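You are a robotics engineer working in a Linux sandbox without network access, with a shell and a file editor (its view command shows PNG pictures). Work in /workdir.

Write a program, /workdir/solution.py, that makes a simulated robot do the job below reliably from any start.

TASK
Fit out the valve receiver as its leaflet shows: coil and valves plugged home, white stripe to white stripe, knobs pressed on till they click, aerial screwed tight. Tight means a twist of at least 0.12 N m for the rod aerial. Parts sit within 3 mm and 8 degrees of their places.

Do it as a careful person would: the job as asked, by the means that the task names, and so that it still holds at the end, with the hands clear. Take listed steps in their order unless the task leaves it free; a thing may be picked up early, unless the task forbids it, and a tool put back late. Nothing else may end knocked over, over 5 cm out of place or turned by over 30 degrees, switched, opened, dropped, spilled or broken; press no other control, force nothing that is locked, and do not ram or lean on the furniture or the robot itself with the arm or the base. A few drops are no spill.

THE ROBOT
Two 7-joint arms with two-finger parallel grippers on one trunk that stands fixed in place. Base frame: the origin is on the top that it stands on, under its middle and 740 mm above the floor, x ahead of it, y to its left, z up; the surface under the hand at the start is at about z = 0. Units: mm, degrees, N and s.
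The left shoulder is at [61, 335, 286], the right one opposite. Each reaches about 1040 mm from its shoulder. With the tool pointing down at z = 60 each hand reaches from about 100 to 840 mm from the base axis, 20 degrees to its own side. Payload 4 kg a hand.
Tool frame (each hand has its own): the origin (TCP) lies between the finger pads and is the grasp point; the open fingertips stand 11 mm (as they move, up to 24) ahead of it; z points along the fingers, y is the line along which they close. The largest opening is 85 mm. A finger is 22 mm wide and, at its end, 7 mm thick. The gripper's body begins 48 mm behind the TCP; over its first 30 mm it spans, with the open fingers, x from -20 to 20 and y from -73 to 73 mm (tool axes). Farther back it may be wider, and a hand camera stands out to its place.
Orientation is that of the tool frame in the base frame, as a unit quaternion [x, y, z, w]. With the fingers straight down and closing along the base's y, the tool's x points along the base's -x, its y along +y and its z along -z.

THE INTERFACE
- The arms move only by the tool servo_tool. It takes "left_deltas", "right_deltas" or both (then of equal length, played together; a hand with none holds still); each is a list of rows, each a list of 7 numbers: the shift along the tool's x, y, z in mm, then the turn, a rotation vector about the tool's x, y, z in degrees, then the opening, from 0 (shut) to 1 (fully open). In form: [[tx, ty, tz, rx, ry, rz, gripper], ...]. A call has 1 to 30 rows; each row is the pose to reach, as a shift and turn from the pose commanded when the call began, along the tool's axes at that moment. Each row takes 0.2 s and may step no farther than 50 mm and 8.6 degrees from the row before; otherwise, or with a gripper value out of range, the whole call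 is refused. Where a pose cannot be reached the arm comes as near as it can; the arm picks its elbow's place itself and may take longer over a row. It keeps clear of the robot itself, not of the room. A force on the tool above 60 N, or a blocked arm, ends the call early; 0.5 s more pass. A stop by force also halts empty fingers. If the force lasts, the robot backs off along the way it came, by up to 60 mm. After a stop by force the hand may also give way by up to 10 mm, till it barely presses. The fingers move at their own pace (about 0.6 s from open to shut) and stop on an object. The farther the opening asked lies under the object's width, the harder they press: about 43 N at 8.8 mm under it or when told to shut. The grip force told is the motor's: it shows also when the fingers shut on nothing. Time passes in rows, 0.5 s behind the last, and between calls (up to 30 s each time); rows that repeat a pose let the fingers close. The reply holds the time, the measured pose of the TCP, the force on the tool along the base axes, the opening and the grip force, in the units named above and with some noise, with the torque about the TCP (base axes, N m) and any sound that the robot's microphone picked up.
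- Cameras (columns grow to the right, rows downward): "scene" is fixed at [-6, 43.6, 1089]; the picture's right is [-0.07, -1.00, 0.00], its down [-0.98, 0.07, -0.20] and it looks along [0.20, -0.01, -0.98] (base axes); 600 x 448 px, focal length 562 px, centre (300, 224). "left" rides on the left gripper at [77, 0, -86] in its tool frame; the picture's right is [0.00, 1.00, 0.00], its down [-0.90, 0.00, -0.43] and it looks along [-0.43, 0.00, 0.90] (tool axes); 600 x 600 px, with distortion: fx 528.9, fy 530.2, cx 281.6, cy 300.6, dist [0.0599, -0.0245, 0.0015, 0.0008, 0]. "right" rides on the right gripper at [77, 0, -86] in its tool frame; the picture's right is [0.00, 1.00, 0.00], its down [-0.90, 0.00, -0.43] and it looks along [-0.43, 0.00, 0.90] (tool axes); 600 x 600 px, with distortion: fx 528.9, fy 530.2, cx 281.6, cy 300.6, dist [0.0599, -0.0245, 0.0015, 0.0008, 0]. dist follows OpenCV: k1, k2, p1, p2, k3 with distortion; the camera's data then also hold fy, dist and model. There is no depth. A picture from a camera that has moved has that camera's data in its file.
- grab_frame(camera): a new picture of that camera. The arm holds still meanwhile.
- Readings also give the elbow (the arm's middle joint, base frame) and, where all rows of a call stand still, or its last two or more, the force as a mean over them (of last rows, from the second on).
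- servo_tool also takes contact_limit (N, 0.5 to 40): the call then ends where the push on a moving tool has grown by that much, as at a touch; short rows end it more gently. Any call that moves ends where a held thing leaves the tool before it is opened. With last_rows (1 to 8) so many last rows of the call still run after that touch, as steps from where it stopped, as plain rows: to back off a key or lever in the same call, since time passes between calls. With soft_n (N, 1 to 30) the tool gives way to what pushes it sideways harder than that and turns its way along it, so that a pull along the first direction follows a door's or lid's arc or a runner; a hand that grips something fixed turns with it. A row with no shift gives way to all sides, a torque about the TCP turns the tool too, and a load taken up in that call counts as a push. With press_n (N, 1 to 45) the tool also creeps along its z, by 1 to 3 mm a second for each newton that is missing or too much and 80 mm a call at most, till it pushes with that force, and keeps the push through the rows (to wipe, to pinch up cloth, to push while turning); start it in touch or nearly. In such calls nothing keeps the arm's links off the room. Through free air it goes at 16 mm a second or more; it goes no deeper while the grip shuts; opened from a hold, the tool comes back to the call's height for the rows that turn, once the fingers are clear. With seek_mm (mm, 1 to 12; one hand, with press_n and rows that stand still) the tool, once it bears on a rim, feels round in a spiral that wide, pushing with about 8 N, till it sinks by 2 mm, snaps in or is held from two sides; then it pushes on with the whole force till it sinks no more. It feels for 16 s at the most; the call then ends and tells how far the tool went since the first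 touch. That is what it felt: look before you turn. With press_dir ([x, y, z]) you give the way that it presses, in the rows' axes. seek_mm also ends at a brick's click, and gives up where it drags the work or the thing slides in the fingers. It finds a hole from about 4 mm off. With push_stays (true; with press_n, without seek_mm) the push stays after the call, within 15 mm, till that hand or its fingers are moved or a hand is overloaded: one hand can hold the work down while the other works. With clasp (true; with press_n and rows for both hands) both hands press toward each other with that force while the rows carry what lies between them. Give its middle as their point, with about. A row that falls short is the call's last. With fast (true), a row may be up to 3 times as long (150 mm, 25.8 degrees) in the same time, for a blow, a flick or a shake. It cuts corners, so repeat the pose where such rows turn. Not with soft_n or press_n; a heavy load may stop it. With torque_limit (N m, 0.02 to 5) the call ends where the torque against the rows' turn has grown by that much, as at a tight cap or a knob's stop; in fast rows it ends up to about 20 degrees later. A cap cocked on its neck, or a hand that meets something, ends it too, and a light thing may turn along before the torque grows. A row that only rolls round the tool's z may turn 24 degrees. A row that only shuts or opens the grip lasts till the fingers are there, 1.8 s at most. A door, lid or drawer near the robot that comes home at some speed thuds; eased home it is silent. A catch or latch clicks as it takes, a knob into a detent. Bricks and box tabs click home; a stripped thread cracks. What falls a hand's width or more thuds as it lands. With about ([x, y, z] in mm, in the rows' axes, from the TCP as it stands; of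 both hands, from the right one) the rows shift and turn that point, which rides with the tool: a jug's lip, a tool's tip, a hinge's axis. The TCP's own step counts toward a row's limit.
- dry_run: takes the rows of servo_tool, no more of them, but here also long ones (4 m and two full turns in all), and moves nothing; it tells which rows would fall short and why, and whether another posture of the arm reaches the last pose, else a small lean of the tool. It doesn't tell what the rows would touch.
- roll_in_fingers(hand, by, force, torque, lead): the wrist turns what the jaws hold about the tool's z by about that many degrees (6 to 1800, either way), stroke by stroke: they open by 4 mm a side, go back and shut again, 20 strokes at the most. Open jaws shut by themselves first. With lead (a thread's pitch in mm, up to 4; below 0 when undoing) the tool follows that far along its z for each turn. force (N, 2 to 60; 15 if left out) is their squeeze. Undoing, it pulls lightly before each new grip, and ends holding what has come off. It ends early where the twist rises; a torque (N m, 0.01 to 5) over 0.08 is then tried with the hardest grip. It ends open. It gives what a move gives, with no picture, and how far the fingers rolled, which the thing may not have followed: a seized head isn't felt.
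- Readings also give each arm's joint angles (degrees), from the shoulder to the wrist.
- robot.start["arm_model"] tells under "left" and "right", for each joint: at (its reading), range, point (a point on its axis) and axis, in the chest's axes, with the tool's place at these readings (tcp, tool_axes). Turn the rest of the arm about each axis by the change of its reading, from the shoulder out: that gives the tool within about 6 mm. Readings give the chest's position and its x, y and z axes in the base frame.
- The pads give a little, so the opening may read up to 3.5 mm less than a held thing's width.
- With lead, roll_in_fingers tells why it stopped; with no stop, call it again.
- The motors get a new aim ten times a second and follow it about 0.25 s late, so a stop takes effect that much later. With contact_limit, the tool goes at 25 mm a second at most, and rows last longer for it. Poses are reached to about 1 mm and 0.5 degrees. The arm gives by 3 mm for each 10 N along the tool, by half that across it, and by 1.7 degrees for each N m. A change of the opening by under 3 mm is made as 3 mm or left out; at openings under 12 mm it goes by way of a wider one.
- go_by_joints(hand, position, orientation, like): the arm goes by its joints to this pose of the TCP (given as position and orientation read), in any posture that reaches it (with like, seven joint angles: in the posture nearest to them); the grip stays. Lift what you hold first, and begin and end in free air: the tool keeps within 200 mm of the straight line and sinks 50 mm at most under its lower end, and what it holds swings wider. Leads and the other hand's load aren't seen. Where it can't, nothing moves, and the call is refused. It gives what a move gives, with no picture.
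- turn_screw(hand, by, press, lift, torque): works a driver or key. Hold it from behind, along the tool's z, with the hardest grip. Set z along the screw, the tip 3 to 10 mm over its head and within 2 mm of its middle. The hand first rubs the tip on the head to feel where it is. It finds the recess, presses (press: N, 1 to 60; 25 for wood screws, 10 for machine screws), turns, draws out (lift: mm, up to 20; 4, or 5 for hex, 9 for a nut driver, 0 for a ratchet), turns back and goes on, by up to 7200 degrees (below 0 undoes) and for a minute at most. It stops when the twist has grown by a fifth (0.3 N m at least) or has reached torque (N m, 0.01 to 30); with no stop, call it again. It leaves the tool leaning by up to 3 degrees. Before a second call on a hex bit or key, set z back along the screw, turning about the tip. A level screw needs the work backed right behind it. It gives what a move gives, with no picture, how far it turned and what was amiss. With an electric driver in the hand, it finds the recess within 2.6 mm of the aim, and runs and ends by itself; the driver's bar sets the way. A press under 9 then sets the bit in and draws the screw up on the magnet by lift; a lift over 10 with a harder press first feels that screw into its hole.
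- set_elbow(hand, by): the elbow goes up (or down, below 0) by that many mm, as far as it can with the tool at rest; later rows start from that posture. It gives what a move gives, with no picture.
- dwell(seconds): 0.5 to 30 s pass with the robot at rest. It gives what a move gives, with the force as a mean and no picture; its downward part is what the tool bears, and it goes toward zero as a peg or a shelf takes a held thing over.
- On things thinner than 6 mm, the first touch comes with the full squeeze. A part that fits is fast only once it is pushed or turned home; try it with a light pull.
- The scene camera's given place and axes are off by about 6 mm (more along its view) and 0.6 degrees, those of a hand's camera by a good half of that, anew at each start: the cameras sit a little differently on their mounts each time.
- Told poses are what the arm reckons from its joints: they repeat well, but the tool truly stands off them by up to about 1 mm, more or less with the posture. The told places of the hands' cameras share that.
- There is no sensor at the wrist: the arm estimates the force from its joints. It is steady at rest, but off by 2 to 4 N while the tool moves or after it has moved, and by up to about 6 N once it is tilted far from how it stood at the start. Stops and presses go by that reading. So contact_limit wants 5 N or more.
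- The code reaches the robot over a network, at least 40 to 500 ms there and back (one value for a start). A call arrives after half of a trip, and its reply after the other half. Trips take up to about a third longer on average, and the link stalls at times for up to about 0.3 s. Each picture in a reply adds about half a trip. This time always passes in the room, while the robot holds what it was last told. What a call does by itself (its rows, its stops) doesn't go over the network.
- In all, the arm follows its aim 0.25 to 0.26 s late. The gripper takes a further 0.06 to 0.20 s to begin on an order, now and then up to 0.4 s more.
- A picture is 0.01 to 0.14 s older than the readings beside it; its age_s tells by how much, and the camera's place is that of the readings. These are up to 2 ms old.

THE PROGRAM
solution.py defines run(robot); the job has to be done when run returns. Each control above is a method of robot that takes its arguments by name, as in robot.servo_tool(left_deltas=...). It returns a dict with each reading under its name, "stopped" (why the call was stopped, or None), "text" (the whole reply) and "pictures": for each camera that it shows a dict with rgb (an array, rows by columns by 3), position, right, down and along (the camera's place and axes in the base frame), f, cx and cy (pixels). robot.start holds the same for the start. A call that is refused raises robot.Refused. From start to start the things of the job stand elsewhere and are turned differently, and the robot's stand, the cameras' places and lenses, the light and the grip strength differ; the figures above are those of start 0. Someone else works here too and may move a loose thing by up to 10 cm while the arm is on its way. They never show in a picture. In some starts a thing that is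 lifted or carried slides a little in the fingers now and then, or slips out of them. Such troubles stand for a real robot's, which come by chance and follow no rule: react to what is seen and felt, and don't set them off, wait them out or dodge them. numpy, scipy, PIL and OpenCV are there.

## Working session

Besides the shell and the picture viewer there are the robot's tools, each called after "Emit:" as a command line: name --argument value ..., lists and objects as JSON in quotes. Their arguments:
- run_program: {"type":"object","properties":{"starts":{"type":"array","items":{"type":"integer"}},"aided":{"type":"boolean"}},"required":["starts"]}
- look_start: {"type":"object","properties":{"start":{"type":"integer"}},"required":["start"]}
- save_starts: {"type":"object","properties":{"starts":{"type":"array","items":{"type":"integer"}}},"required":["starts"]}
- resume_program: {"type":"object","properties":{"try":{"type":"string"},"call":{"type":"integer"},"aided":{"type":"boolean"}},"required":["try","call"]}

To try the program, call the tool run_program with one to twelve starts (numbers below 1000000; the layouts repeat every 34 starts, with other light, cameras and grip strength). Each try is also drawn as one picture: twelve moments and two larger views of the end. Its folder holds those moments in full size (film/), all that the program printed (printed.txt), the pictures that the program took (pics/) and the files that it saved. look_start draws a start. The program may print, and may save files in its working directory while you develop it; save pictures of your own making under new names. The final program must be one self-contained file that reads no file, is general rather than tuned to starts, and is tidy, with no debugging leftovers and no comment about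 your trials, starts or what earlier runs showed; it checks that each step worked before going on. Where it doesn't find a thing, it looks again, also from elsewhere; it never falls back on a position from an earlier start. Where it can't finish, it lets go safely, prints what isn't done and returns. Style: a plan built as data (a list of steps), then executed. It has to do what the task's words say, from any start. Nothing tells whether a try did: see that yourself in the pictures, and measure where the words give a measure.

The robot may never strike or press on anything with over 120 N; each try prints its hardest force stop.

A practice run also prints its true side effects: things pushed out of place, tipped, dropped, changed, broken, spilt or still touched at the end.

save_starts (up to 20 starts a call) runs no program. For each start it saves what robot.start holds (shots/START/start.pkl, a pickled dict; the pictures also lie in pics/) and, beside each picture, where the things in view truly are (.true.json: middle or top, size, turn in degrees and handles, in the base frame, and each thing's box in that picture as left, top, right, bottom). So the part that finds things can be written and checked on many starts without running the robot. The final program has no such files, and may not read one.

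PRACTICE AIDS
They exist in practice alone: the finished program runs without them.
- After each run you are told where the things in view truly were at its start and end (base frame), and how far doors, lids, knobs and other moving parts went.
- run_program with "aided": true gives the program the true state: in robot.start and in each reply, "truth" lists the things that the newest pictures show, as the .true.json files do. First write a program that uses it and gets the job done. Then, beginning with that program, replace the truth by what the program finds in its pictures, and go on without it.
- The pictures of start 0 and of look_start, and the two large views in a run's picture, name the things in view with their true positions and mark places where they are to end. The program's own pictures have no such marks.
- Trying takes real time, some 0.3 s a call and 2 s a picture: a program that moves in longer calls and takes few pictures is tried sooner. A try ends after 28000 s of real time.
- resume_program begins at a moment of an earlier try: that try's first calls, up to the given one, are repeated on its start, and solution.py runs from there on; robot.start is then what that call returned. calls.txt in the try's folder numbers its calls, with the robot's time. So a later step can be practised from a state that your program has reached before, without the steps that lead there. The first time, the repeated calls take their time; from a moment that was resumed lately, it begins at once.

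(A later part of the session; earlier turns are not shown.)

```bash
cd /workdir && cat dev/s3_things.py dev/s4_vision.py
```

```text
# ---------------------------------------------------------------------------------------------
# The things of the job
# ---------------------------------------------------------------------------------------------

# Middle and spread of log(red / green), log(green / blue) and log(brightness / surroundings).
COLOURS = {
    "green": ((-0.62, 0.38, -0.4), (0.28, 0.28, 0.8)),
    "red": ((0.90, 0.10, 0.0), (0.30, 0.18, 0.9)),
    "gold": ((0.28, 1.05, -0.1), (0.14, 0.33, 0.9)),
    "orange": ((0.60, 0.66, 0.0), (0.17, 0.27, 0.7)),
    "cream": ((0.07, 0.19, 0.6), (0.09, 0.11, 0.30)),
    "silver": ((0.03, 0.07, 0.3), (0.10, 0.11, 0.50)),
    "glass": ((0.01, 0.11, -0.4), (0.11, 0.14, 0.45)),
    "black": ((0.03, 0.03, -0.9), (0.13, 0.15, 0.45)),
    "brown": ((0.40, 0.21, -0.42), (0.17, 0.13, 0.45)),
    "panel": ((0.04, 0.00, -0.3), (0.11, 0.11, 0.45)),
    "tan": ((0.30, 0.33, 0.6), (0.11, 0.14, 0.50)),
    "wood": ((0.17, 0.35, 0.4), (0.09, 0.11, 0.35)),
    "beige": ((0.09, 0.18, 0.0), (0.09, 0.12, 0.50)),
    "paper": ((0.03, 0.04, 0.5), (0.09, 0.10, 0.45)),
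}


def rectangle(x, y, half_x, half_y):
    return np.array([x, y]) + np.array([(-1, -1), (1, -1), (1, 1), (-1, 1)]) * (half_x, half_y)


def circle(x, y, radius, corners=24):
    return np.array([x, y]) + radius * np.array([heading(360 * k / corners)[:2] for k in range(corners)])


def dotted(a, b, gap):
    """Points along a straight edge, and the edge's direction at each."""
    a, b = np.asarray(a, float), np.asarray(b, float)
    count = max(1, round(np.linalg.norm(b - a) / gap))
    return a + (np.arange(count)[:, None] + 0.5) / count * (b - a), np.tile(unit(b - a), (count, 1))


def joined(pieces):
    return tuple(np.vstack(column) for column in zip(*pieces))


class Drawing:
    """A thing known by level outlines (corners, height, gap between samples) and by its colours from above."""

    middle, bands = 0.0, ()

    def __init__(self, outlines, patches):
        self.patches = patches
        self.lines = joined(dotted((*a, z), (*b, z), gap) for corners, z, gap in outlines
                            for a, b in zip(corners, np.roll(corners, -1, 0)))

    def edges(self, eye):
        return self.lines


# The board's frame lies on the table under its middle, x away from the robot.
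BOARD_TOP, RACK_TOP = 9.0, 25.0
RACKS = [rectangle(0, y, 110, 24) for y in (-245, 245)]
RACK_HOLES = [(75, 245), (0, 245), (-75, 245), (75, -245), (-5, -245)]
AERIAL_PEG = (-80, -245)
BOARD = Drawing(
    [(rectangle(0, 0, 170, 380), BOARD_TOP, 6)] + [(rack, RACK_TOP, 3) for rack in RACKS]
    + [(circle(*hole, 11, 16), RACK_TOP, 3) for hole in RACK_HOLES],
    [("wood", 1.0, RACKS, []),
     ("beige", 1.0, [rectangle(0, 0, 170, 380)], [rectangle(0, 0, 140, 350)]),
     ("beige", -1.0, [rectangle(0, 0, 200, 410)], [rectangle(0, 0, 170, 380)])])
TABLE = [box((-300, -1500, -100), (1200, 1500, 0))]
BOARD_SOLIDS = [box((-170, -380, 0), (170, 380, BOARD_TOP))] + [
    box((*rack[0], 0), (*rack[2], RACK_TOP)) for rack in RACKS]
WALLS = [box((-900, 580, -100), (900, 900, 1500)), box((385, -1500, -100), (700, 900, 1500))]

# The leaflet's frame lies on the table in the middle of its lower edge; it leans back along x.
LEAFLET_PATCHES = [("paper", 1.0, [rectangle(5, 0, 5, 210)], []),
                   ("paper", -1.0, [rectangle(-8, 0, 5, 210)], []),
                   ("paper", -0.5, [rectangle(5, side * 232, 5, 16) for side in (-1, 1)], [])]
LEAFLET_SOLIDS = [box((0, -214, 0), (8, 214, 335)).moved(shift(-2) @ turn(y=35))]

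# The cabinet's frame lies level with the tops of the sockets, x along their row and y to the back.
CABINET_TOP, PANEL = 88.0, -14.5
SOCKETS = [(x, 33.0) for x in (-124.0, -62.0, 0.0, 62.0, 124.0)]
PINS = [(-6, -6, 2.0), (6, -6, 2.0), (-6, 6, 1.55), (6, 6, 1.55)]
SHAFTS, STUD = [(-100.0, -37.0), (30.0, -37.0)], (124.0, -41.0)
CABINET = Drawing(
    [(rectangle(*socket, 18, 18), 0, 2) for socket in SOCKETS]
    + [(rectangle(x, y - 14, 2, 4), 0, 1) for x, y in SOCKETS]
    + [(circle(x + dx, y + dy, r + 0.2, 12), 0, 1) for x, y in SOCKETS for dx, dy, r in PINS]
    + [(rectangle(radius, 0, 2, 0.5) @ turn(z=angle)[:2, :2].T + shaft, PANEL, 3)
       for shaft, radius in zip(SHAFTS, (18.5, 27.5)) for angle in range(-45, 226, 15)]
    + [(circle(*STUD, 11), -9, 1.5), (rectangle(0, -1, 158.6, 69), -16, 4)],
    [("panel", 1.0, [rectangle(0, 0, 156, 66)], [rectangle(*socket, 22, 22) for socket in SOCKETS]),
     ("panel", -1.0, [rectangle(0, 0, 190, 100)], [rectangle(0, 0, 164, 74)]),
     ("panel", -0.5, [rectangle(*socket, 16, 16) for socket in SOCKETS] + [circle(*STUD, 10)], []),
     ("tan", 0.5, [rectangle(*socket, 16, 16) for socket in SOCKETS], [])])
CABINET_SOLIDS = ([box((-166, -77, -90), (166, 76, PANEL), 1)]
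                  + [box((x - 18, y - 18, PANEL), (x + 18, y + 18, 0)) for x, y in SOCKETS]
                  + [rod((*post, PANEL), (*post, -3), 4) for post in SHAFTS + [STUD]])


@dataclass(frozen=True, eq=False)
class Part:
    """A part to be fitted: a solid of revolution about z, its foot at 0 and its white stripe towards -y."""

    name: str
    kind: str
    profile: tuple  # height, radius and whether the corner there shows as a line
    bands: tuple  # from, to and colour
    seat: tuple  # where its foot ends up, in the cabinet's frame
    crown: float  # how far down the fingertips reach when it is held from above
    waist: float  # the height at which it is held from the side and leaves its crown free
    keyed: bool = False

    @property
    def length(self):
        return self.profile[-1][0]

    @property
    def middle(self):
        return self.length / 2

    def radius(self, heights):
        heights_known, radii, _ = np.array(self.profile, float).T
        return np.interp(heights, heights_known + 1e-6 * np.arange(len(radii)), radii, left=0, right=0)

    def width(self, low, high):
        return 2 * self.radius(np.linspace(low, high, 40)).max()

    def solids(self):
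        cuts = np.linspace(0, self.length, math.ceil(self.length / 26) + 1)
        solids = [box((-9, -9, -12), (9, 9, 4), 4)] if self.kind == "valve" else []
        for low, high in zip(cuts, cuts[1:]):
            radius = self.width(low + 0.1, high - 0.1) / 2
            solids.append(box((-radius, -radius, low - 2 * (low > 0)), (radius, radius, high), min(radius, 10)))
        return solids

    def balls(self):
        """Points on the part's surface."""
        heights = np.linspace(0.01, self.length - 0.01, 12)
        rings = [np.c_[circle(0, 0, self.radius(z), 12), np.full(12, z), np.zeros(12)] for z in heights]
        return np.vstack(rings + ([[(x, y, -10, r) for x, y, r in PINS]] if self.kind == "valve" else []))

    def patches(self, upright):
        """Its colours from above, as it stands on its foot or lies along x."""
        def shape(low, high, grown):
            if upright:
                return circle(0, 0, self.width(low, high) / 2 + grown)
            heights = np.linspace(low + 0.1, high - 0.1, 16)
            side = np.c_[np.linspace(low - grown, high + grown, 16) - self.middle, self.radius(heights) + grown]
            return np.vstack([side, side[::-1] * (1, -1)])

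        bands = self.bands[-1:] if upright else self.bands[:2]
        return ([(colour, 1 / len(bands), [shape(low, high, -2)], []) for low, high, colour in bands]
                + [(bands[0][2], -0.5, [shape(*bands[0][:2], 12)], [shape(*bands[0][:2], 4)]),
                   ("edge", 1.0, [shape(0, self.length, 0)], [])])

    def edges(self, eye):
        """Points and directions of the outline and the creases that show from the eye."""
        heights, radii, creased = np.array(self.profile, float).T
        far, towards = math.hypot(*eye[:2]), math.degrees(math.atan2(eye[1], eye[0]))
        outwards, upwards = (unit(np.c_[np.diff(heights), np.diff(radii)]) * (1, -1)).T
        pieces = []
        for k, (z, r) in enumerate(zip(heights[:-1], radii[:-1])):
            grazing = (r - upwards[k] * (eye[2] - z) / outwards[k]) / far if outwards[k] > 0.2 else 2
            if abs(grazing) < 1:
                for side in (-1, 1):
                    out = heading(towards + side * math.degrees(math.acos(grazing)))
                    pieces.append(dotted(r * out + z * UP, radii[k + 1] * out + heights[k + 1] * UP, 2))
            if k and r > 0:
                out = np.c_[circle(0, 0, 1, round(3 * r)), np.zeros(round(3 * r))]
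                below, above = (outwards[j] * (out @ eye - r) + upwards[j] * (eye[2] - z) > 0 for j in (k - 1, k))
                out = out[below | above if creased[k] else below != above]
                pieces.append((r * out + z * UP, np.cross(UP, out)))
        if self.keyed:
            for (x, y, r), side in itertools.product(PINS, (-1, 1)):
                at = (x, y, 0) + side * r * unit(np.cross(UP, eye - (x, y, 0)))
                pieces.append(dotted(at - 8 * UP, at - UP, 1.5))
            if -eye[1] > 0.45 * far + 15:
                pieces += [dotted((x, -15, 4), (x, -15, 21), 1) for x in (-2, 2)]
        points, directions = joined(pieces)
        rays = points[:, None] + unit(eye - points)[:, None] * np.geomspace(1.5, 70, 12)[:, None]
        free = (np.hypot(rays[..., 0], rays[..., 1]) >= self.radius(rays[..., 2]) - 0.25).all(1)
        return points[free], directions[free]


def valve(name, socket, body, bands, crown):
    foot = ((0, 0, 0), (0, 13.8, 1), (0.8, 14.5, 0), (23.5, 14.5, 1))
    return Part(name, "valve", foot + body, bands, (*SOCKETS[socket], 0), crown, 11)


def knob(name, shaft, radius, top, colour):
    profile = ((0, 0, 0), (0, radius, 0), (16, radius, 1), (20, top, 1), (20, 0, 0))
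    return Part(name, "knob", profile, ((0, 20, colour),), (*SHAFTS[shaft], -12), 6, 10)


TUBE = ((27, 15, 0), (70, 15, 0), (80, 10, 0), (84, 0, 0))
COIL = valve("green coil", 0, ((23.5, 15.2, 0), (28, 15.2, 1), (28.1, 16, 0), (61.4, 16, 0), (61.5, 15.2, 1),
                               (69, 15.2, 0), (69, 18, 1), (73, 18, 1), (73, 0, 0)),
             ((0, 28, "brown"), (28, 61.5, "green"), (61.5, 73, "brown")), 27)
RED = valve("red valve", 1, TUBE, ((0, 24, "black"), (24, 80, "red")), 36)
GOLD = valve("gold valve", 2, TUBE, ((0, 24, "black"), (24, 80, "gold")), 36)
SILVER = valve("silver valve", 3, ((38, 17.5, 0), (54, 18, 0), (64, 15.5, 0), (74, 11, 0), (88, 11, 0), (92, 8, 0),
                                   (94, 0, 0)), ((0, 24, "black"), (24, 90, "silver")), 33)
CLEAR = valve("clear valve", 4, ((72, 21, 0), (94, 15, 0), (102, 0, 0)), ((0, 24, "brown"), (24, 96, "glass")), 54)
CREAM_KNOB = knob("cream knob", 0, 14, 12, "cream")
ORANGE_KNOB = knob("orange knob", 1, 23, 19, "orange")
AERIAL = Part("rod aerial", "aerial",
              ((0, 0, 0), (0, 11.7, 0), (16, 11.7, 1), (22, 2.7, 1), (116, 2.7, 0), (119, 4.9, 0), (122, 4.9, 0),
               (125, 1.5, 0), (125, 0, 0)), ((0, 21, "gold"),), (*STUD, -9), 76, 45)
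PARTS = [COIL, RED, GOLD, SILVER, CLEAR, CREAM_KNOB, ORANGE_KNOB, AERIAL]


# ---------------------------------------------------------------------------------------------
# Vision
# ---------------------------------------------------------------------------------------------

ALL_ROUND = unit([way for way in itertools.product((-1, 0, 1), repeat=3) if any(way)])


class View:
    """A picture with its camera's pose, and with the depth of whatever is known to block the sight."""

    def __init__(self, camera, picture, mount):
        self.camera, self.rgb = camera, picture["rgb"].astype(np.float32)
        self.pose = frame(picture["position"], picture["along"], picture["right"]) @ mount
        self.focal = np.array([picture["f"], picture.get("fy", picture["f"])])
        self.centre = np.array([picture["cx"], picture["cy"]])
        self.distortion = picture.get("dist", np.zeros(5))
        self.blocked = np.full(self.rgb.shape[:2], np.inf, np.float32)
        self.tones = self.tones_of(self.rgb)

    @staticmethod
    def tones_of(rgb):
        red, green, blue = np.log(cv2.GaussianBlur(rgb, (0, 0), 0.8) + 8).transpose(2, 0, 1)
        light = (red + green + blue) / 3
        small = cv2.resize(light, None, fx=0.125, fy=0.125, interpolation=cv2.INTER_AREA)
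        around = cv2.medianBlur((small * 45).astype(np.uint8), 23).astype(np.float32) / 45
        return np.dstack([red - green, green - blue, light - cv2.resize(around, light.shape[::-1])])

    def at(self, place):
        view = copy.copy(self)
        view.pose = place
        return view

    def behind(self, solids):
        """The same view, with the solids hiding what lies behind them."""
        view = copy.copy(self)
        view.blocked = self.blocked.copy()
        for solid in moved(solids, inverse(self.pose)):
            points = (solid.grid(80.0)[:, None] + (solid.radius + 1) * ALL_ROUND).reshape(-1, 3)
            points = points[points[:, 2] > 15]
            if len(points) > 2:
                hull = cv2.convexHull(self.pixels(points).astype(np.int32))
                covered = cv2.fillConvexPoly(np.zeros(view.blocked.shape, np.uint8), hull, 1) > 0
                view.blocked[covered] = np.minimum(view.blocked[covered], points[:, 2].min())
        return view

    def pixels(self, local):
        k1, k2, p1, p2, k3 = self.distortion
        flat = local[..., :2] / np.maximum(local[..., 2:], 1.0)
        x, y = np.clip(flat[..., 0], -1, 1), np.clip(flat[..., 1], -1, 1)
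        r2 = x * x + y * y
        bend = np.stack([2 * p1 * x * y + p2 * (r2 + 2 * x * x), 2 * p2 * x * y + p1 * (r2 + 2 * y * y)], -1)
        return (flat * (1 + r2 * (k1 + r2 * (k2 + r2 * k3)))[..., None] + bend) * self.focal + self.centre

    def sees(self, points):
        """The pixels of the points, and which of them are in sight."""
        local = apply(inverse(self.pose), points)
        pixels = self.pixels(local)
        inner = np.clip(pixels, 3, np.array(self.rgb.shape[1::-1]) - 4)
        column, row = np.moveaxis(inner.astype(int), -1, 0)
        return pixels, (inner == pixels).all(-1) & (local[..., 2] > 15) & (local[..., 2] < self.blocked[row, column])


def sample(image, pixels):
    grid = pixels.reshape(len(pixels), -1, 2).astype(np.float32)
    values = cv2.remap(image, grid, None, cv2.INTER_LINEAR, borderMode=cv2.BORDER_REPLICATE)
    return values.reshape(*pixels.shape[:-1], 3)


def resemblance(tones, colour):
    middle, spread = np.array(COLOURS[colour], np.float32)
    return np.exp(-0.5 * (((tones - middle) / spread) ** 2).sum(-1))


def edge_field(layers):
    """The squared slope of a picture as complex numbers, which tell an edge's direction but not its sense."""
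    down, right = np.gradient(np.atleast_3d(layers), axis=(0, 1))
    return ((down + 1j * right) ** 2).sum(-1)


def search(patches, views, height, yaws, cell, count):
    """The level poses at which a pattern of patches best matches the views, laid flat at a height."""
    y, x = np.meshgrid(np.arange(-760, 680, cell), np.arange(-40, 700, cell))
    maps, looks = dict.fromkeys((colour for colour, *_ in patches), 0), 0
    for view in views:
        pixels, seen = view.sees(np.dstack([x, y, np.full(x.shape, height)]))
        tones, looks = sample(view.tones, pixels), looks + seen
        for colour in maps:
            if colour == "edge":
                edges = edge_field(tones)
                maps[colour] = maps[colour] + seen * edges / (np.abs(edges) + 0.004)
            else:
                maps[colour] = maps[colour] + seen * resemblance(tones, colour)
    maps = {colour: (values / np.maximum(looks, 1)).astype(np.complex64) for colour, values in maps.items()}
    half = math.ceil(max(np.linalg.norm(np.vstack(inner), axis=1).max() for _, _, inner, _ in patches) / cell) + 2
    best, best_yaw = np.full(x.shape, -9, np.float32), np.zeros(x.shape)
    for yaw in yaws:
        kernels = dict.fromkeys(maps, 0)
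        for colour, weight, inner, without in patches:
            mask = np.zeros((2 * half + 1,) * 2, np.uint8)
            for corners, value in [(corners, 255) for corners in inner] + [(corners, 0) for corners in without]:
                cells = (corners @ turn(z=yaw)[:2, :2].T / cell + half)[:, ::-1]
                cv2.fillPoly(mask, [np.round(cells * 16).astype(np.int32)], value, cv2.LINE_AA, 4)
            kernel = edge_field(cv2.GaussianBlur(mask / 255, (0, 0), 0.7)) if colour == "edge" else mask / 255
            kernels[colour] = kernels[colour] + weight * kernel / np.abs(kernel).sum()
        score = sum(cv2.filter2D(side(maps[colour]), -1, side(kernel), borderType=cv2.BORDER_CONSTANT)
                    for colour, kernel in kernels.items() for side in (np.real, np.imag) if side(kernel).any())
        best_yaw[score > best], best = yaw, np.maximum(score, best)
    found = []
    while len(found) < count and best.max() > 0.15:
        peak = np.unravel_index(best.argmax(), best.shape)
        found.append(shift(x[peak], y[peak], height) @ turn(z=best_yaw[peak]))
        best[np.hypot(x - x[peak], y - y[peak]) < 16] = -9
    return found


def edges_near(view, pixels, normals, reach):
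    """Along each normal: where the picture has edges, and how clear they are."""
    steps = np.arange(-reach - 2.0, reach + 3)
    beside = np.array([-1.5, 0, 1.5])[:, None] * (normals[:, ::-1] * (1, -1))[:, None, None]
    line = sample(view.rgb, pixels[:, None, None] + steps[:, None, None] * normals[:, None, None] + beside).mean(2)
    slope = np.linalg.norm(line[:, 2:] - line[:, :-2], axis=2)
    before, here, after = slope[:, :-2], slope[:, 1:-1], slope[:, 2:]
    peak = (here >= before) & (here > after)
    places = steps[2:-2] + peak * 0.5 * (before - after) / np.minimum(before - 2 * here + after, -1e-6)
    contrast = (here / (line[:, 2:-2].mean(2) + 40)) ** 2
    return places, peak * contrast / (contrast + 0.12 ** 2)


@dataclass
class Fit:
    pose: np.ndarray
    support: float  # the share of the outline in sight that lies on edges of the pictures
    views: list  # the views, their cameras corrected
    mounts: dict  # the correction of each camera


def fit(shape, start, views, slack, loose=(0.0, 0.0), blurs=(3.0, 1.5, 0.7, 0.35)):
    """Move a shape till its outline lies on the edges in the views.

    slack tells how far it may shift and turn about its own axes, loose how far the cameras may.
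    """
    cameras = sorted({view.camera for view in views}) if loose[0] else []
    spread = np.r_[slack, np.tile(np.repeat(loose, 3), len(cameras))] + 1e-4
    change, hits = np.zeros(len(spread)), np.zeros(1)

    def shape_pose(x):
        return start @ shift(z=shape.middle) @ nudge(x) @ shift(z=-shape.middle)

    def mount(camera, x):
        return nudge(x[6 + 6 * cameras.index(camera):]) if cameras else np.eye(4)

    def pixels_of(view, points, x):
        return view.pixels(apply(inverse(view.pose @ mount(view.camera, x)) @ shape_pose(x), points))

    for blur in blurs:
        groups = []
        for view in views:
            local = view.at(inverse(shape_pose(change)) @ view.pose @ mount(view.camera, change))
            points, directions = shape.edges(local.pose[:3, 3])
            pixels, seen = local.sees(points)
            if seen.sum() < 12:
                continue
            points, pixels = points[seen], pixels[seen]
            normals = unit(pixels_of(view, points + 0.2 * directions[seen], change) - pixels)[:, ::-1] * (1, -1)
            width = max(0.9, blur * view.focal[0] / np.median(np.linalg.norm(points - local.pose[:3, 3], axis=1)))
            slopes = np.column_stack([((pixels_of(view, points, change + 0.05 * step) - pixels) * normals).sum(1)
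                                      for step in np.eye(len(change))]) / 0.05
            groups.append((slopes, width, *edges_near(view, pixels, normals, int(2.5 * width) + 1)))
        if not groups:
            return Fit(start, 0.0, views, {})
        origin = change.copy()
        for _ in range(15):
            matrix, pull, hits = np.diag(spread ** -2), -change / spread ** 2, []
            for slopes, width, places, clarity in groups:
                offsets = places - (slopes @ (change - origin))[:, None]
                weights = clarity * np.exp(-0.5 * (offsets / width) ** 2)
                trust = 1 / (weights.sum(1) + 0.3) / (2 * width) ** 2
                matrix += slopes.T @ (slopes * (trust * weights.sum(1))[:, None])
                pull += slopes.T @ (trust * (weights * offsets).sum(1))
                hits.append(weights.max(1))
            change = change + np.linalg.solve(matrix, pull)
        hits = np.concatenate(hits)
    return Fit(shape_pose(change), hits.sum() / (len(hits) + 15),
               [view.at(view.pose @ mount(view.camera, change)) for view in views],
               {camera: mount(camera, change) for camera in cameras})


def colour_match(part, place, views):
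    """How well a part at this pose shows its colours, from 0 to 1."""
    scores, weights = [], []
    for low, high, colour in part.bands:
        rings = [np.c_[circle(0, 0, 0.6 * part.radius(z)), np.full(24, z)] for z in np.linspace(low + 3, high - 3, 8)]
        points, values = np.vstack(rings), []
        for view in views:
            local = view.at(inverse(place) @ view.pose)
            pixels, seen = local.sees(points)
            if high == part.bands[-1][1] or abs(unit(local.pose[:3, 3])[2]) < 0.7:
                values += list(resemblance(sample(view.tones, pixels), colour)[seen])
        if len(values) > 40:
            scores.append(np.log(np.mean(values) + 1e-6))
            weights.append(min(high - low, 24))
    return math.exp(np.average(scores, weights=weights)) if scores else 0.0


def stripe_azimuth(place, views):
    """Where the white stripe stands on a valve's foot, in degrees about its axis, or None.

    The views show the valve spun about its axis, so gloss and shade are what they have in common.
    """
    ring, steps = circle(0, 0, 14.9, 360), np.arange(360)
    points = np.dstack([np.tile(ring[:, None], (1, 8, 1)), np.tile(np.linspace(5, 19, 8), (360, 1))])
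    lights, sights = [], []
    for view in views:
        local = view.at(inverse(place) @ view.pose)
        pixels, seen = local.sees(points)
        towards = round(math.degrees(math.atan2(local.pose[1, 3], local.pose[0, 3])))
        facing = np.clip((unit(local.pose[:2, 3] - ring) * unit(ring)).sum(1) - 0.35, 0, None) * seen.mean(1)
        lights.append(np.roll(np.log(np.median(sample(view.rgb, pixels).min(2), 1) + 15), -towards))
        sights.append((towards, facing))
    total, weights = np.zeros(360), np.full(360, 0.05)
    for light, (towards, facing) in zip(lights - np.median(lights, 0), sights):
        on, beside = ([light[(steps - towards + way * off) % 360] for way in (-1, 1)] for off in (4, 12))
        total, weights = total + facing * (np.min(on, 0) - np.max(beside, 0)), weights + facing
    score = total / weights
    best = int(score.argmax())
    off = wrap(steps - best)
    if score[best] < max(0.15, 1.5 * score[np.abs(off) > 20].max()):
        return None
    return best + off[(np.abs(off) < 8) & (score > score[best] / 2)].mean()
```

```bash
cd /workdir && cat dev/s5_scene.py dev/s6_hand.py
```

```text
# ---------------------------------------------------------------------------------------------
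# What is known about the table
# ---------------------------------------------------------------------------------------------

PART_SEEN, OUTLINE_SEEN = 0.26, 0.5


class Trouble(Exception):
    """Something did not go as planned."""


class Refusal(Trouble):
    """The robot would not make a move."""


def upright(place):
    return place[2, 2] > 0.8


def parallax(place, views):
    """The widest angle between the lines of sight on a place."""
    rays = [view.pose[:3, 3] - place for view in views if view.sees(place[None])[1][0]]
    return max((angle_between(a, b) for a, b in itertools.combinations(rays, 2)), default=0.0)


def judge(part, guess, views, level=False):
    """How convincingly the views show a part near the guess, and its pose there; level keeps height and tilt."""
    free = 0.02 if level else 1.0
    slack = (4, 4, 4 * free, 2 * free, 2 * free, 0) if upright(guess) else (5 * free, 4, 4, 8, 6 * free, 0)
    found = fit(part, guess, views, slack, blurs=(3, 1.5, 0.8))
    return found.support * colour_match(part, found.pose, views) ** 0.5, found.pose


class Scene:
    """The poses of the things, as they were last seen."""

    def __init__(self):
        self.board = self.leaflet = self.cabinet = None
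        self.loose, self.seated = {}, []

    def seat(self, part):
        return self.cabinet @ shift(*part.seat)

    def part_solids(self, without=None):
        places = {**self.loose, **{part: self.seat(part) for part in self.seated}}
        return [solid for part in places if part is not without for solid in moved(part.solids, places[part])]

    def obstacles(self, without=None):
        """What stands on the table and the board."""
        return (moved(BOARD_SOLIDS[1:] + WALLS, self.board) + moved(LEAFLET_SOLIDS, self.leaflet)
                + moved(CABINET_SOLIDS, self.cabinet) + self.part_solids(without))

    def solids(self):
        if self.cabinet is None:
            return moved(TABLE, shift(z=190))
        return TABLE + moved(BOARD_SOLIDS[:1], self.board) + self.obstacles()

    def find_board(self, views):
        fits = [fit(BOARD, guess @ shift(z=-20), views, (8, 8, 0, 0, 0, 2), (2, 0.3), (5, 3, 1.5, 0.7))
                for guess in search(BOARD.patches, views, 20, range(-12, 13, 2), 4, 2)]
        best = max(fits, key=lambda found: found.support, default=None)
        leaflets = search(LEAFLET_PATCHES, views, 4, range(-8, 9), 3, 1)
        if best is None or best.support < OUTLINE_SEEN or not leaflets:
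            return False
        self.board, self.leaflet = best.pose, shift(z=-4) @ leaflets[0]
        return True

    def fit_cabinet(self, guess, views, slack, loose, blurs):
        seated = [solid for part in self.seated for solid in moved(part.solids, guess @ shift(*part.seat))]
        return fit(CABINET, guess, [view.behind(seated) for view in views], slack, loose, blurs)

    def find_cabinet(self, views):
        fits = [self.fit_cabinet(guess @ shift(x, 0, CABINET_TOP - 80) @ turn(z=flip), views,
                                 (6, 6, 2, 1, 1, 3), (2, 0.3), (4, 2, 1, 0.5))
                for guess in search(CABINET.patches, views, 80, range(0, 360, 4), 4, 1)
                for flip in (0, 180) for x in (-12, 0, 12)]
        best = max(fits, key=lambda found: found.support, default=None)
        if best is None or best.support < OUTLINE_SEEN:
            return False
        self.cabinet = best.pose
        return True

    def confirm_cabinet(self, views):
        found = self.fit_cabinet(self.cabinet, views, (3, 3, 0.7, 0.3, 0.3, 1), (0, 0), (3, 1.5, 0.7, 0.35))
        if found.support >= OUTLINE_SEEN:
            self.cabinet = found.pose
        return found.support >= OUTLINE_SEEN

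    def clear_of_others(self, part, views):
        others = (moved(CABINET_SOLIDS[:1], self.cabinet) + moved(LEAFLET_SOLIDS, self.leaflet) + MAST[:2]
                  + self.part_solids(part))
        return [view.behind(others) for view in views]

    def guesses(self, part, views, floor):
        """Poses in which the part may rest on a surface at this height."""
        lying = search(part.patches(False), views, floor + part.width(0, part.length) / 2, range(0, 360, 10), 2.5, 4)
        band, foot = 0.9 * part.bands[-1][1], floor + (0 if part.kind == "knob" else 14)
        standing = search(part.patches(True), views, foot + band, [0], 2.5, 3)
        return ([guess @ turn(y=90) @ shift(z=-part.middle) for guess in lying]
                + [guess @ shift(z=-band) for guess in standing])

    def find(self, part, views, floors=(BOARD_TOP,)):
        """Search the views for a loose part."""
        views = self.clear_of_others(part, views)
        guesses = [guess for floor in floors for guess in self.guesses(part, views, floor)]
        if part.kind != "knob":
            guesses += [self.board @ shift(*hole, RACK_TOP) for hole in RACK_HOLES + [AERIAL_PEG]]
        score, place = max((judge(part, guess, views) for guess in guesses), key=lambda found: found[0],
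                           default=(0, None))
        if score >= PART_SEEN:
            self.loose[part] = judge(part, place, views)[1]
        return score >= PART_SEEN

    def confirm(self, part, views):
        """Whether the part still shows where it was; its pose is brought up to date."""
        views = self.clear_of_others(part, views)
        score, place = judge(part, self.loose[part], views)
        if score >= PART_SEEN:
            no_depth = parallax(apply(place, part.middle * UP), views) < 8
            self.loose[part] = judge(part, self.loose[part], views, level=True)[1] if no_depth else place
        return score >= PART_SEEN

    def in_sight(self, part, view):
        """The share of a loose part that the view should show."""
        return self.clear_of_others(part, [view])[0].sees(apply(self.loose[part], part.balls[:, :3]))[1].mean()

    def gone_from(self, part, view):
        """Whether the view looks at the part's place and shows nothing like it."""
        return (self.in_sight(part, view) > 0.6
                and judge(part, self.loose[part], self.clear_of_others(part, [view]))[0] < PART_SEEN / 2)

    def refresh(self, views):
        """Follow up the loose parts that are in full sight, and the cabinet."""
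        outline = apply(self.cabinet, CABINET.lines[0])
        if max(view.sees(outline)[1].mean() for view in views) > 0.3 and not self.confirm_cabinet(views):
            self.find_cabinet(views)
        for part in list(self.loose):
            if max(self.in_sight(part, view) for view in views) > 0.8 and not self.confirm(part, views):
                self.find(part, views)


# ---------------------------------------------------------------------------------------------
# Moving a hand
# ---------------------------------------------------------------------------------------------

CRUISE = 220.0  # above everything that stands on the table
SWIVELS = (0, 25, -25, 50, -50, 75, -75)
BERTH = 20.0  # what the robot's own guard keeps between the arms
GIVE = 0.3  # mm by which the arm gives for each newton


def aimed(eye, along, up):
    """The tool's pose at which its camera stands at the eye and looks along a direction."""
    return frame(eye, along, np.cross(along, up)) @ inverse(CAMERA)


class Hand:
    """One arm with its gripper, its camera and what it holds."""

    def __init__(self, robot, side, scene):
        self.robot, self.side, self.scene = robot, side, scene
        self.arm = Arm(robot.start["arm_model"][side], np.array(robot.start["chest position"]))
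        self.sign = 1 if side == "left" else -1
        self.other, self.mount, self.opening, self.snapped = None, np.eye(4), FULL_OPENING, False
        self.part, self.hold = None, None  # what it holds, and that thing's pose in the tool's frame
        self.read(robot.start)
        self.aim = self.pose  # the pose last commanded

    def read(self, reply):
        self.pose = pose(reply[f"{self.side}_position"],
                         Rotation.from_quat(reply[f"{self.side}_orientation"]).as_matrix())
        self.joints, self.force = np.array(reply[f"{self.side}_joint angles"]), np.array(reply[f"{self.side}_force"])
        self.width, self.twist = reply[f"{self.side}_grip_width"], reply[f"{self.side}_ft_torque"][2]

    def command(self, name, **arguments):
        """Give the robot an order, and notice what is heard and what has left the fingers."""
        try:
            reply = getattr(self.robot, name)(**arguments)
        except self.robot.Refused as refusal:
            raise Refusal(f"the {self.side} arm refused a move: {refusal}") from refusal
        self.read(reply)
        self.other.read(reply)
        self.aim = self.pose
        self.snapped |= any(sound in reply["text"].partition("heard:")[2] for sound in ("snap", "click"))
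        for hand in (self, self.other):
            if hand.part and hand.width < 0.5 * hand.part.width(hand.part.crown, hand.part.crown + 30):
                part, hand.part = hand.part, None
                raise Trouble(f"the {part.name} slipped out of the {hand.side} hand")
        return reply

    def look(self):
        view = View(self.side, self.robot.grab_frame(camera=self.side)["pictures"][self.side], self.mount)
        other = self.other
        return view.behind(moved(finger_solids(self.width), self.pose) + other.arm.links(other.joints)
                           + moved(finger_solids(other.width) + PALM, other.pose))

    # Its shape among the other things

    def solids(self):
        """What the other hand has to keep clear of."""
        load = moved(self.part.solids, self.hold) if self.part else []
        return (self.arm.base() + self.arm.links(self.joints, BERTH)
                + moved(finger_solids(self.width) + PALM + load, self.pose))

    def body(self):
        """The balls that move with the tool, in its frame."""
        rows = hand_balls(round(self.width))
        return np.vstack([rows, placed(self.part.balls, self.hold)]) if self.part else rows

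    def beyond_own_arm(self):
        return self.scene.solids() + MAST + self.other.solids()

    def surroundings(self):
        return self.beyond_own_arm() + self.arm.base()

    def links_clear(self, joints, solids):
        return clearance(balls(self.arm.links(joints)), solids, 10) > 5

    def posture(self, goals, solids):
        """Joint angles for the first of the goals from which the arm can go on through the others, or None."""
        for swivel in SWIVELS:
            joints = first = self.arm.posture(goals[0], swivel)
            for goal in goals[1:]:
                if self.arm.allows(joints):
                    joints = self.arm.follow(goal, joints) if self.arm.reaches(goal) else None
            if self.arm.allows(joints) and self.links_clear(first, solids) and self.links_clear(joints, solids):
                return first
        return None

    def raised(self, place, height=CRUISE):
        """The pose straight above, at which the hand and its load are no lower than the height."""
        rows = placed(self.body(), place)
        return shift(z=max(0.0, height - (rows[:, 2] - rows[:, 3]).min())) @ place

    def rest(self):
        board = shift(340) if self.scene.board is None else self.scene.board
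        place = apply(board, (-10, (330 if self.scene.board is None else 420) * self.sign, 330))
        return pointing_down(place, self.arm.outward(place))

    def resting_solids(self):
        return (self.arm.base() + self.arm.links(self.arm.posture(self.rest()), BERTH)
                + moved(finger_solids(FULL_OPENING) + PALM, self.rest()))

    # Long ways, by the joints

    def free_between(self, start, end):
        """Whether the arm can go evenly by its joints from one posture to another."""
        steps = np.linspace(start, end, 3 + int(np.abs(end - start)[:6].max() / 2 + abs(end[6] - start[6]) / 10))
        tools = [self.arm.forward(joints)[0] for joints in steps]
        gaps, solids = clearance(placed(self.body(), tools), self.surroundings(), 20), self.beyond_own_arm()
        return (gaps.min() > min(gaps[0], gaps[-1], 20) - 2
                and all(self.links_clear(joints, solids) for joints in steps[3::4]))

    def route(self, stops, onward):
        """Postures for the stops if the way through them is free, else None."""
        postures, solids = [self.joints], self.beyond_own_arm()
        for stop in stops:
            joints = self.posture([stop, *onward] if stop is stops[-1] else [stop], solids)
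            if joints is None or not self.free_between(postures[-1], joints):
                return None
            postures.append(joints)
        return postures[1:]

    def guard_allows(self, goal):
        """Ask the robot whether some posture of the arm reaches the pose."""
        way = inverse(self.aim) @ goal
        row = [*map(float, np.r_[way[:3, 3], rotation_vector(way)]), self.opening / FULL_OPENING]
        return "no clear posture" not in self.robot.dry_run(**{f"{self.side}_deltas": [row]})["text"]

    def swing(self, goal, joints):
        """Go by the joints to a pose, a wide turn in two halves."""
        change = np.abs(joints - self.joints).max()
        if change > 170:
            halfway = (joints + self.joints) / 2
            self.swing(self.arm.forward(halfway)[0], halfway)
        if change > 1.5:
            self.command("go_by_joints", hand=self.side, position=goal[:3, 3].tolist(), like=joints.tolist(),
                         orientation=Rotation.from_matrix(goal[:3, :3]).as_quat().tolist())
            self.keep_aim(goal)

    def travel(self, goal, onward=()):
        """Go through free air to a pose from which the onward ones can be reached, over the top if need be."""
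        ways = [[]]
        for height in (CRUISE, CRUISE + 60):
            here, there = self.raised(self.pose, height), self.raised(goal, height)
            ways += [[there], [here], [here, there], [here, self.rest()], [here, self.rest(), there]]
        for way in ways:
            postures = self.route(way + [goal], onward)
            if postures is not None:
                with contextlib.suppress(Refusal):
                    for stop, joints in zip(way + [goal], postures):
                        self.swing(stop, joints)
                    return self.settle(goal)
                if not self.guard_allows(goal):
                    break
        raise Trouble(f"the {self.side} arm finds no free way")

    def park(self):
        if apart(self.pose, self.rest())[0] > 20:
            self.travel(self.rest())

    # Short ways, in straight lines

    def keep_aim(self, aim):
        if max(apart(self.pose, aim)) < 1.4:
            self.aim = aim

    def rows(self, rows, **options):
        """Play rows of shifts and turns; returns whether they were stopped."""
        rows = [[*map(float, row), self.opening / FULL_OPENING] for row in rows]
        return bool(self.command("servo_tool", **{f"{self.side}_deltas": rows}, **options)["stopped"])

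    def slide(self, goal, step=35.0, **options):
        """Go straight towards a pose, by so many mm in each row; returns whether the hand was stopped."""
        start, way = self.aim, inverse(self.aim) @ goal
        distance, angle = apart(start, goal)
        count = min(29, max(1, math.ceil(distance / step), math.ceil(angle / 6)))
        shares = np.r_[np.arange(1, count + 1) / count, 1]
        stopped = self.rows(shares[:, None] * np.r_[way[:3, 3], rotation_vector(way)], **options)
        gone = (inverse(start) @ self.pose)[:3, 3] @ way[:3, 3] / max(distance, 1) ** 2
        self.keep_aim(between(start, goal, gone) if stopped else goal)
        return stopped

    def settle(self, goal, step=35.0):
        """Go straight to a pose and make sure of being there."""
        for _ in range(3):
            if max(apart(self.aim, goal)) < 0.05 or self.slide(goal, step):
                break
        if max(apart(self.pose, goal)) > 2.5:
            raise Trouble(f"the {self.side} hand did not get where it should")

    def touch_down(self, goal, step=5.0, force=6.0):
        """Go straight towards a pose till something is touched; returns how far short of it the hand is."""
        self.slide(goal, step, contact_limit=force)
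        return apart(self.pose, goal)[0]

    def push(self, direction, force, reach):
        """Push ever harder till something snaps, the force is met or the reach is used up; then ease off."""
        start, depth, gone = self.aim, 0.0, 0.0
        for _ in range(14):
            missing = force + self.force @ direction
            if self.snapped or missing < 2.5 or gone > reach:
                break
            depth += min(4.0, GIVE * missing)
            if self.slide(pose(depth * direction) @ start, 1.5):
                return
            self.aim, gone = pose(depth * direction) @ start, (self.pose - start)[:3, 3] @ direction
        if depth > gone + 1:
            self.slide(pose((gone + 1) * direction) @ start, 4.0)
            self.aim = pose((gone + 1) * direction) @ start

    def feel_for_hole(self, direction):
        self.rows(np.zeros((6, 6)), press_n=14, seek_mm=4, press_dir=(direction @ self.pose[:3, :3]).tolist())

    def withdraw(self, back=60.0):
        """Back out along the fingers if there is little room, and rise above the things on the table."""
        if back and clearance(placed(self.body(), self.pose), self.surroundings()) < 25:
            self.slide(self.aim @ shift(z=-back))
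        if apart(self.aim, self.raised(self.aim))[0] > 1:
            self.slide(self.raised(self.aim))

    # The fingers

    def set_jaws(self, opening):
        opening, aim = min(opening, FULL_OPENING), self.aim
        if opening != self.opening:
            self.opening = opening
            self.rows(np.zeros((1, 6)))
            self.aim = aim

    def grip(self, part, place, width):
        """Shut the fingers on a part that should be so wide between them."""
        self.set_jaws(0)
        if not max(3, width - 6) < self.width < width + 4:
            self.set_jaws(width + 14)
            raise Trouble(f"the {self.side} hand did not get hold of the {part.name}")
        self.part, self.hold = part, inverse(self.pose) @ place
        height, centred = self.held_at(), (1, 0, 1)
        self.hold = frame(apply(self.hold, height * UP) * centred, self.hold[:3, 2] * centred,
                          self.hold[:3, 0]) @ shift(z=-height)

    def held_at(self):
        """The height on the held part that is nearest to the pads."""
        return apply(inverse(self.hold), (0, 0, fingertip(self.width) - 11))[2]

    def holds_from_above(self):
        return self.hold[2, 2] < -0.8

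    def release(self, spare=12.0):
        self.part = None
        self.set_jaws(self.width + spare)
```

```bash
cd /workdir && cat dev/s7_grasp.py
```

```text
# ---------------------------------------------------------------------------------------------
# Choosing where and how to hold
# ---------------------------------------------------------------------------------------------

APPROACH = 60.0
STAGE = np.array([350.0, 0.0, 275.0])  # where the hands meet


@dataclass
class Grasp:
    hand: Hand
    tool: np.ndarray
    width: float
    opening: float
    cost: float
    shove: np.ndarray = None  # where set, the shut fingertips only roll the part aside by this move

    def above(self):
        """Where the straight approach along the fingers begins."""
        return self.tool @ shift(z=-APPROACH)

    def hover(self):
        return shift(z=max(30.0, CRUISE + 25 - self.above()[2, 3])) @ self.above()

    def way(self):
        """Poses that the hand passes as it comes down and as it lifts the part."""
        return ([between(self.tool, self.above(), share) for share in (0.15, 0.3, 0.6, 1)]
                + [between(self.above(), self.hover(), share) for share in (0.25, 0.5, 1)]
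                + [shift(z=rise) @ self.tool for rise in (12, 25, 50, 100)])


def grip_pose(height, azimuth, pitch, depth, width):
    """The tool's pose on a part: from above at pitch 0, from the side at 90, the tips so deep past its axis."""
    return shift(z=height) @ turn(z=azimuth) @ turn(y=180 + pitch) @ shift(z=depth - fingertip(width))


def crown_grip(part, azimuth, pitch=0.0):
    width = part.width(part.crown, part.crown + 37)
    return grip_pose(part.crown + 8, azimuth, pitch, 8, width), width


def grips_on(part, place, anywhere):
    """Ways to hold a resting part: their awkwardness, the tool's pose and the width between the pads."""
    if upright(place):
        for azimuth, pitch in itertools.product(range(0, 360, 15), (0, 8, -8, 16, -16, 24, -24)):
            grip, width = crown_grip(part, azimuth, pitch)
            yield abs(pitch) / 2, place @ grip, width
        return
    place = frame(place[:3, 3], place[:3, 2], UP)
    heights = np.arange(6, part.length - 12, 12) if anywhere else part.waist + np.array([0, -4, 3])
    for height, roll, lean, side, depth in itertools.product(heights, (0, 12, -12, 24, -24, 36, -36),
                                                             (0, 12, -12, 24, -24, 36, -36), (0, 1), (10, 7, 4)):
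        width = part.width(height - 11, height + 11)
        grip = grip_pose(height, roll + 180 * side, (90 + lean) * (1 - 2 * side), depth, width)
        off = abs(height - part.middle) / 10 if anywhere else abs(height - part.waist) / 3
        yield off + (abs(roll) + abs(lean)) / 6 + (10 - depth) / 2 + (1 - side), place @ grip, width


def crowding(gap, wanted):
    """The cost of having less room than is wanted; without end where there is none."""
    return np.where(gap > 0.7, 30 * np.clip(1 - gap / wanted, 0, 1) ** 2, np.inf)


def detour(hand, tool, before):
    """Prefers the nearer arm, and a grasp like the one that a hand is already set for."""
    reach = np.linalg.norm(tool[:3, 3] - hand.arm.shoulder) / 60
    if before is None:
        return reach
    return reach + (min(8.0, sum(apart(before.tool, tool)) / 8) if hand is before.hand else 14.0)


def first_feasible(grasps, things, failed):
    """The least awkward of the grasps that has not failed yet and that its arm can make, or None."""
    best = None
    around = {hand: hand.scene.solids() + MAST + hand.other.resting_solids() for hand in {g.hand for g in grasps}}
    for grasp in sorted(grasps, key=lambda grasp: grasp.cost)[:600]:
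        if best and grasp.cost > best.cost:
            break
        if any(other.hand is grasp.hand and max(apart(other.tool, grasp.tool)) < 13 for other in failed):
            continue
        grasp.cost += crowding(clearance(placed(hand_balls(round(grasp.opening)), grasp.way()), things, 10).min(), 8.0)
        if grasp.cost < (best.cost if best else np.inf) and grasp.hand.posture(
                [grasp.hover(), grasp.above(), grasp.tool], around[grasp.hand]) is not None:
            best = grasp
    return best


def things_around(part, hand):
    return hand.scene.obstacles(part) + MAST + hand.arm.base() + hand.other.arm.base()


def best_grasp(part, place, hands, anywhere, failed, before):
    """The best grasp on a loose part that one of the hands can make with room to spare, or None."""
    floor, things = TABLE + moved(BOARD_SOLIDS[:1], hands[0].scene.board), things_around(part, hands[0])
    grips, grasps = list(grips_on(part, place, anywhere)), []
    for width in {grip[2] for grip in grips}:
        costs, tools, _ = map(np.array, zip(*(grip for grip in grips if grip[2] == width)))
        costs = costs + crowding(clearance(placed(hand_balls(round(width)), tools), floor, 4), 3.0)
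        costs = costs + crowding(clearance(placed(balls(PALM), tools), moved(part.solids, place), 6), 5.0)
        tools, costs = tools[costs < np.inf], costs[costs < np.inf]
        for spare in (20, 13, 8) if len(tools) else ():
            body = placed(hand_balls(round(width + spare)), tools)
            totals = (costs + 60 / spare + crowding(clearance(body, things, 10), 8.0)
                      + crowding(clearance(body, floor, 4), 2.0))
            grasps += [Grasp(hand, tool, width, width + spare, total + detour(hand, tool, before))
                       for hand in hands for tool, total, near in zip(tools, totals, hand.arm.reaches(tools))
                       if near and total < np.inf]
    return first_feasible(grasps, things, failed)


def best_shove(part, place, hands, failed, before):
    """The best way to roll a lying part that is hemmed in out into the open, or None."""
    things, place, grasps = things_around(part, hands[0]), frame(place[:3, 3], place[:3, 2], UP), []
    for way in (1, -1):
        aside = way * unit(place[:3, 1] * (1, 1, 0))
        room = clearance(placed(part.balls, pose(14 * aside) @ place), things, 16)
        for height, yaw, ahead in itertools.product(range(12, round(part.length) - 18, 8), range(0, 360, 90), (-3, 3)):
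            top = apply(place, (part.width(height - 8, height + 8) / 2, 0, height))
            tool = frame(top + ahead * aside, -UP, aside) @ turn(z=yaw) @ shift(z=-fingertip(0))
            rolled = (7 if yaw % 180 else 11) - ahead
            gap = clearance(placed(hand_balls(0), [tool, pose(2 * rolled * aside) @ tool]), things, 10).min()
            cost = 30 - room - rolled + abs(height - part.middle) / 5 + crowding(gap, 5.0)
            grasps += [Grasp(hand, tool, 0, 0, cost + detour(hand, tool, before), 2 * rolled * aside)
                       for hand in hands if cost < np.inf and hand.arm.reaches(tool)]
    return first_feasible(grasps, things, failed)


def meetings(giver):
    """Poses of the giver at which the two hands would stand in a V, the held part's crown towards the taker."""
    fingers, crown = inverse(giver.hold)[:3, 2], -UP
    part_v = frame(giver.held_at() * UP, fingers - crown, fingers + crown + 1e-3 * inverse(giver.hold)[:3, 1])
    for swing, lean in sorted(itertools.product((0, 15, -15), repeat=2), key=lambda pair: np.abs(pair).sum()):
        stage_v = frame(STAGE, (0, -giver.sign, 0), -UP) @ turn(x=swing) @ turn(y=lean)
        yield stage_v @ inverse(part_v) @ inverse(giver.hold)


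def taking(giver, giver_pose, facing=(1, 0, 0)):
    """The best grasp on the crown of the part that the giver holds at this pose, or None."""
    taker, part, place = giver.other, giver.part, giver_pose @ giver.hold
    hand = moved(finger_solids(giver.width) + PALM, giver_pose)
    grasps = []
    for azimuth in range(0, 360, 15):
        grip, width = crown_grip(part, azimuth)
        grasp = Grasp(taker, place @ grip, width, width + 24, 0)
        way = [grasp.tool @ shift(z=-back) for back in (0, 15, 30, 60)]
        gap = min(clearance(placed(hand_balls(round(opening)), way), hand, 20).min()
                  for opening in (width, grasp.opening))
        grasp.cost = crowding(gap, 15.0) + angle_between(grasp.tool[:3, 0], facing) / 10
        grasps.append(grasp)
    solids = giver.scene.solids() + MAST
    return next((grasp for grasp in sorted(grasps, key=lambda grasp: grasp.cost) if grasp.cost < np.inf
                 and taker.posture([grasp.tool @ shift(z=-part.length - 15), grasp.tool], solids) is not None), None)


def roomiest(hand, tools, opening, part, height):
    """The tool's pose at a part's place that has the most room and that the arm reaches from so high above."""
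    scene = hand.scene
    others = scene.part_solids(part) + moved(LEAFLET_SOLIDS, scene.leaflet) + MAST + hand.arm.base()

    def awkwardness(tool):
        way = [shift(z=rise) @ tool for rise in (0, 15, 30, 60, 90)]
        gap = clearance(placed(hand_balls(round(opening)), way), others, 15).min()
        return 30 * (1 - gap / 15) + angle_between(tool[:3, 0], heading(hand.arm.outward(tool[:3, 3]))) / 40

    for tool in sorted(tools, key=awkwardness):
        if hand.posture([shift(z=height) @ tool, tool], hand.beyond_own_arm()) is not None:
            return tool
    raise Trouble(f"the {hand.side} arm does not reach the place of the {part.name}")


def upright_over(hand, part, height, opening):
    """The tool's pose on the axis of a part in its place, the fingertips at a height on it."""
    tips = hand.scene.seat(part) @ shift(z=height + fingertip(opening))
    return roomiest(hand, [tips @ turn(z=yaw) @ turn(y=180) for yaw in range(0, 360, 15)], opening + 12, part, 50)


def spot_for(hand):
    """The tool's pose for laying the held part on a free spot of the board, or standing it if held from above."""
    part, scene, choices = hand.part, hand.scene, []
    rest = np.eye(4) if hand.holds_from_above() else inverse(frame((0, 0, 0), -inverse(hand.hold)[:3, 2] * (1, 1, 0), UP))
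    rest = shift(*-apply(rest, part.middle * UP)[:2]) @ rest
    rest = shift(z=BOARD_TOP - (placed(part.balls, rest) @ (0, 0, 1, -1)).min()) @ rest
    body = np.vstack([hand.body()[::3], hand_balls(round(hand.width + 20))[::3],
                      placed(balls([box((-38, -38, 5), (38, 38, 20), 7)]), hand.hold)])
    things = scene.obstacles() + MAST + hand.arm.base() + hand.other.solids()
    for x, y in itertools.product(range(-125, 126, 25), range(-330, 331, 30)):
        tools = np.array([scene.board @ shift(x, y) @ turn(z=yaw) @ rest @ inverse(hand.hold)
                          for yaw in range(0, 360, 45)])
        gaps = clearance(placed(body, tools), things, 30)
        choices += [(abs(x) / 40 + abs(y) / 30 - gap, tool) for gap, tool in zip(gaps, tools)
                    if gap > 3 and hand.arm.reaches(tool)]
    for _, tool in sorted(choices, key=lambda choice: choice[0]):
        if hand.posture([hand.raised(tool), tool], hand.beyond_own_arm()) is not None:
            return tool
    raise Trouble(f"there is no free spot for the {part.name}")
```

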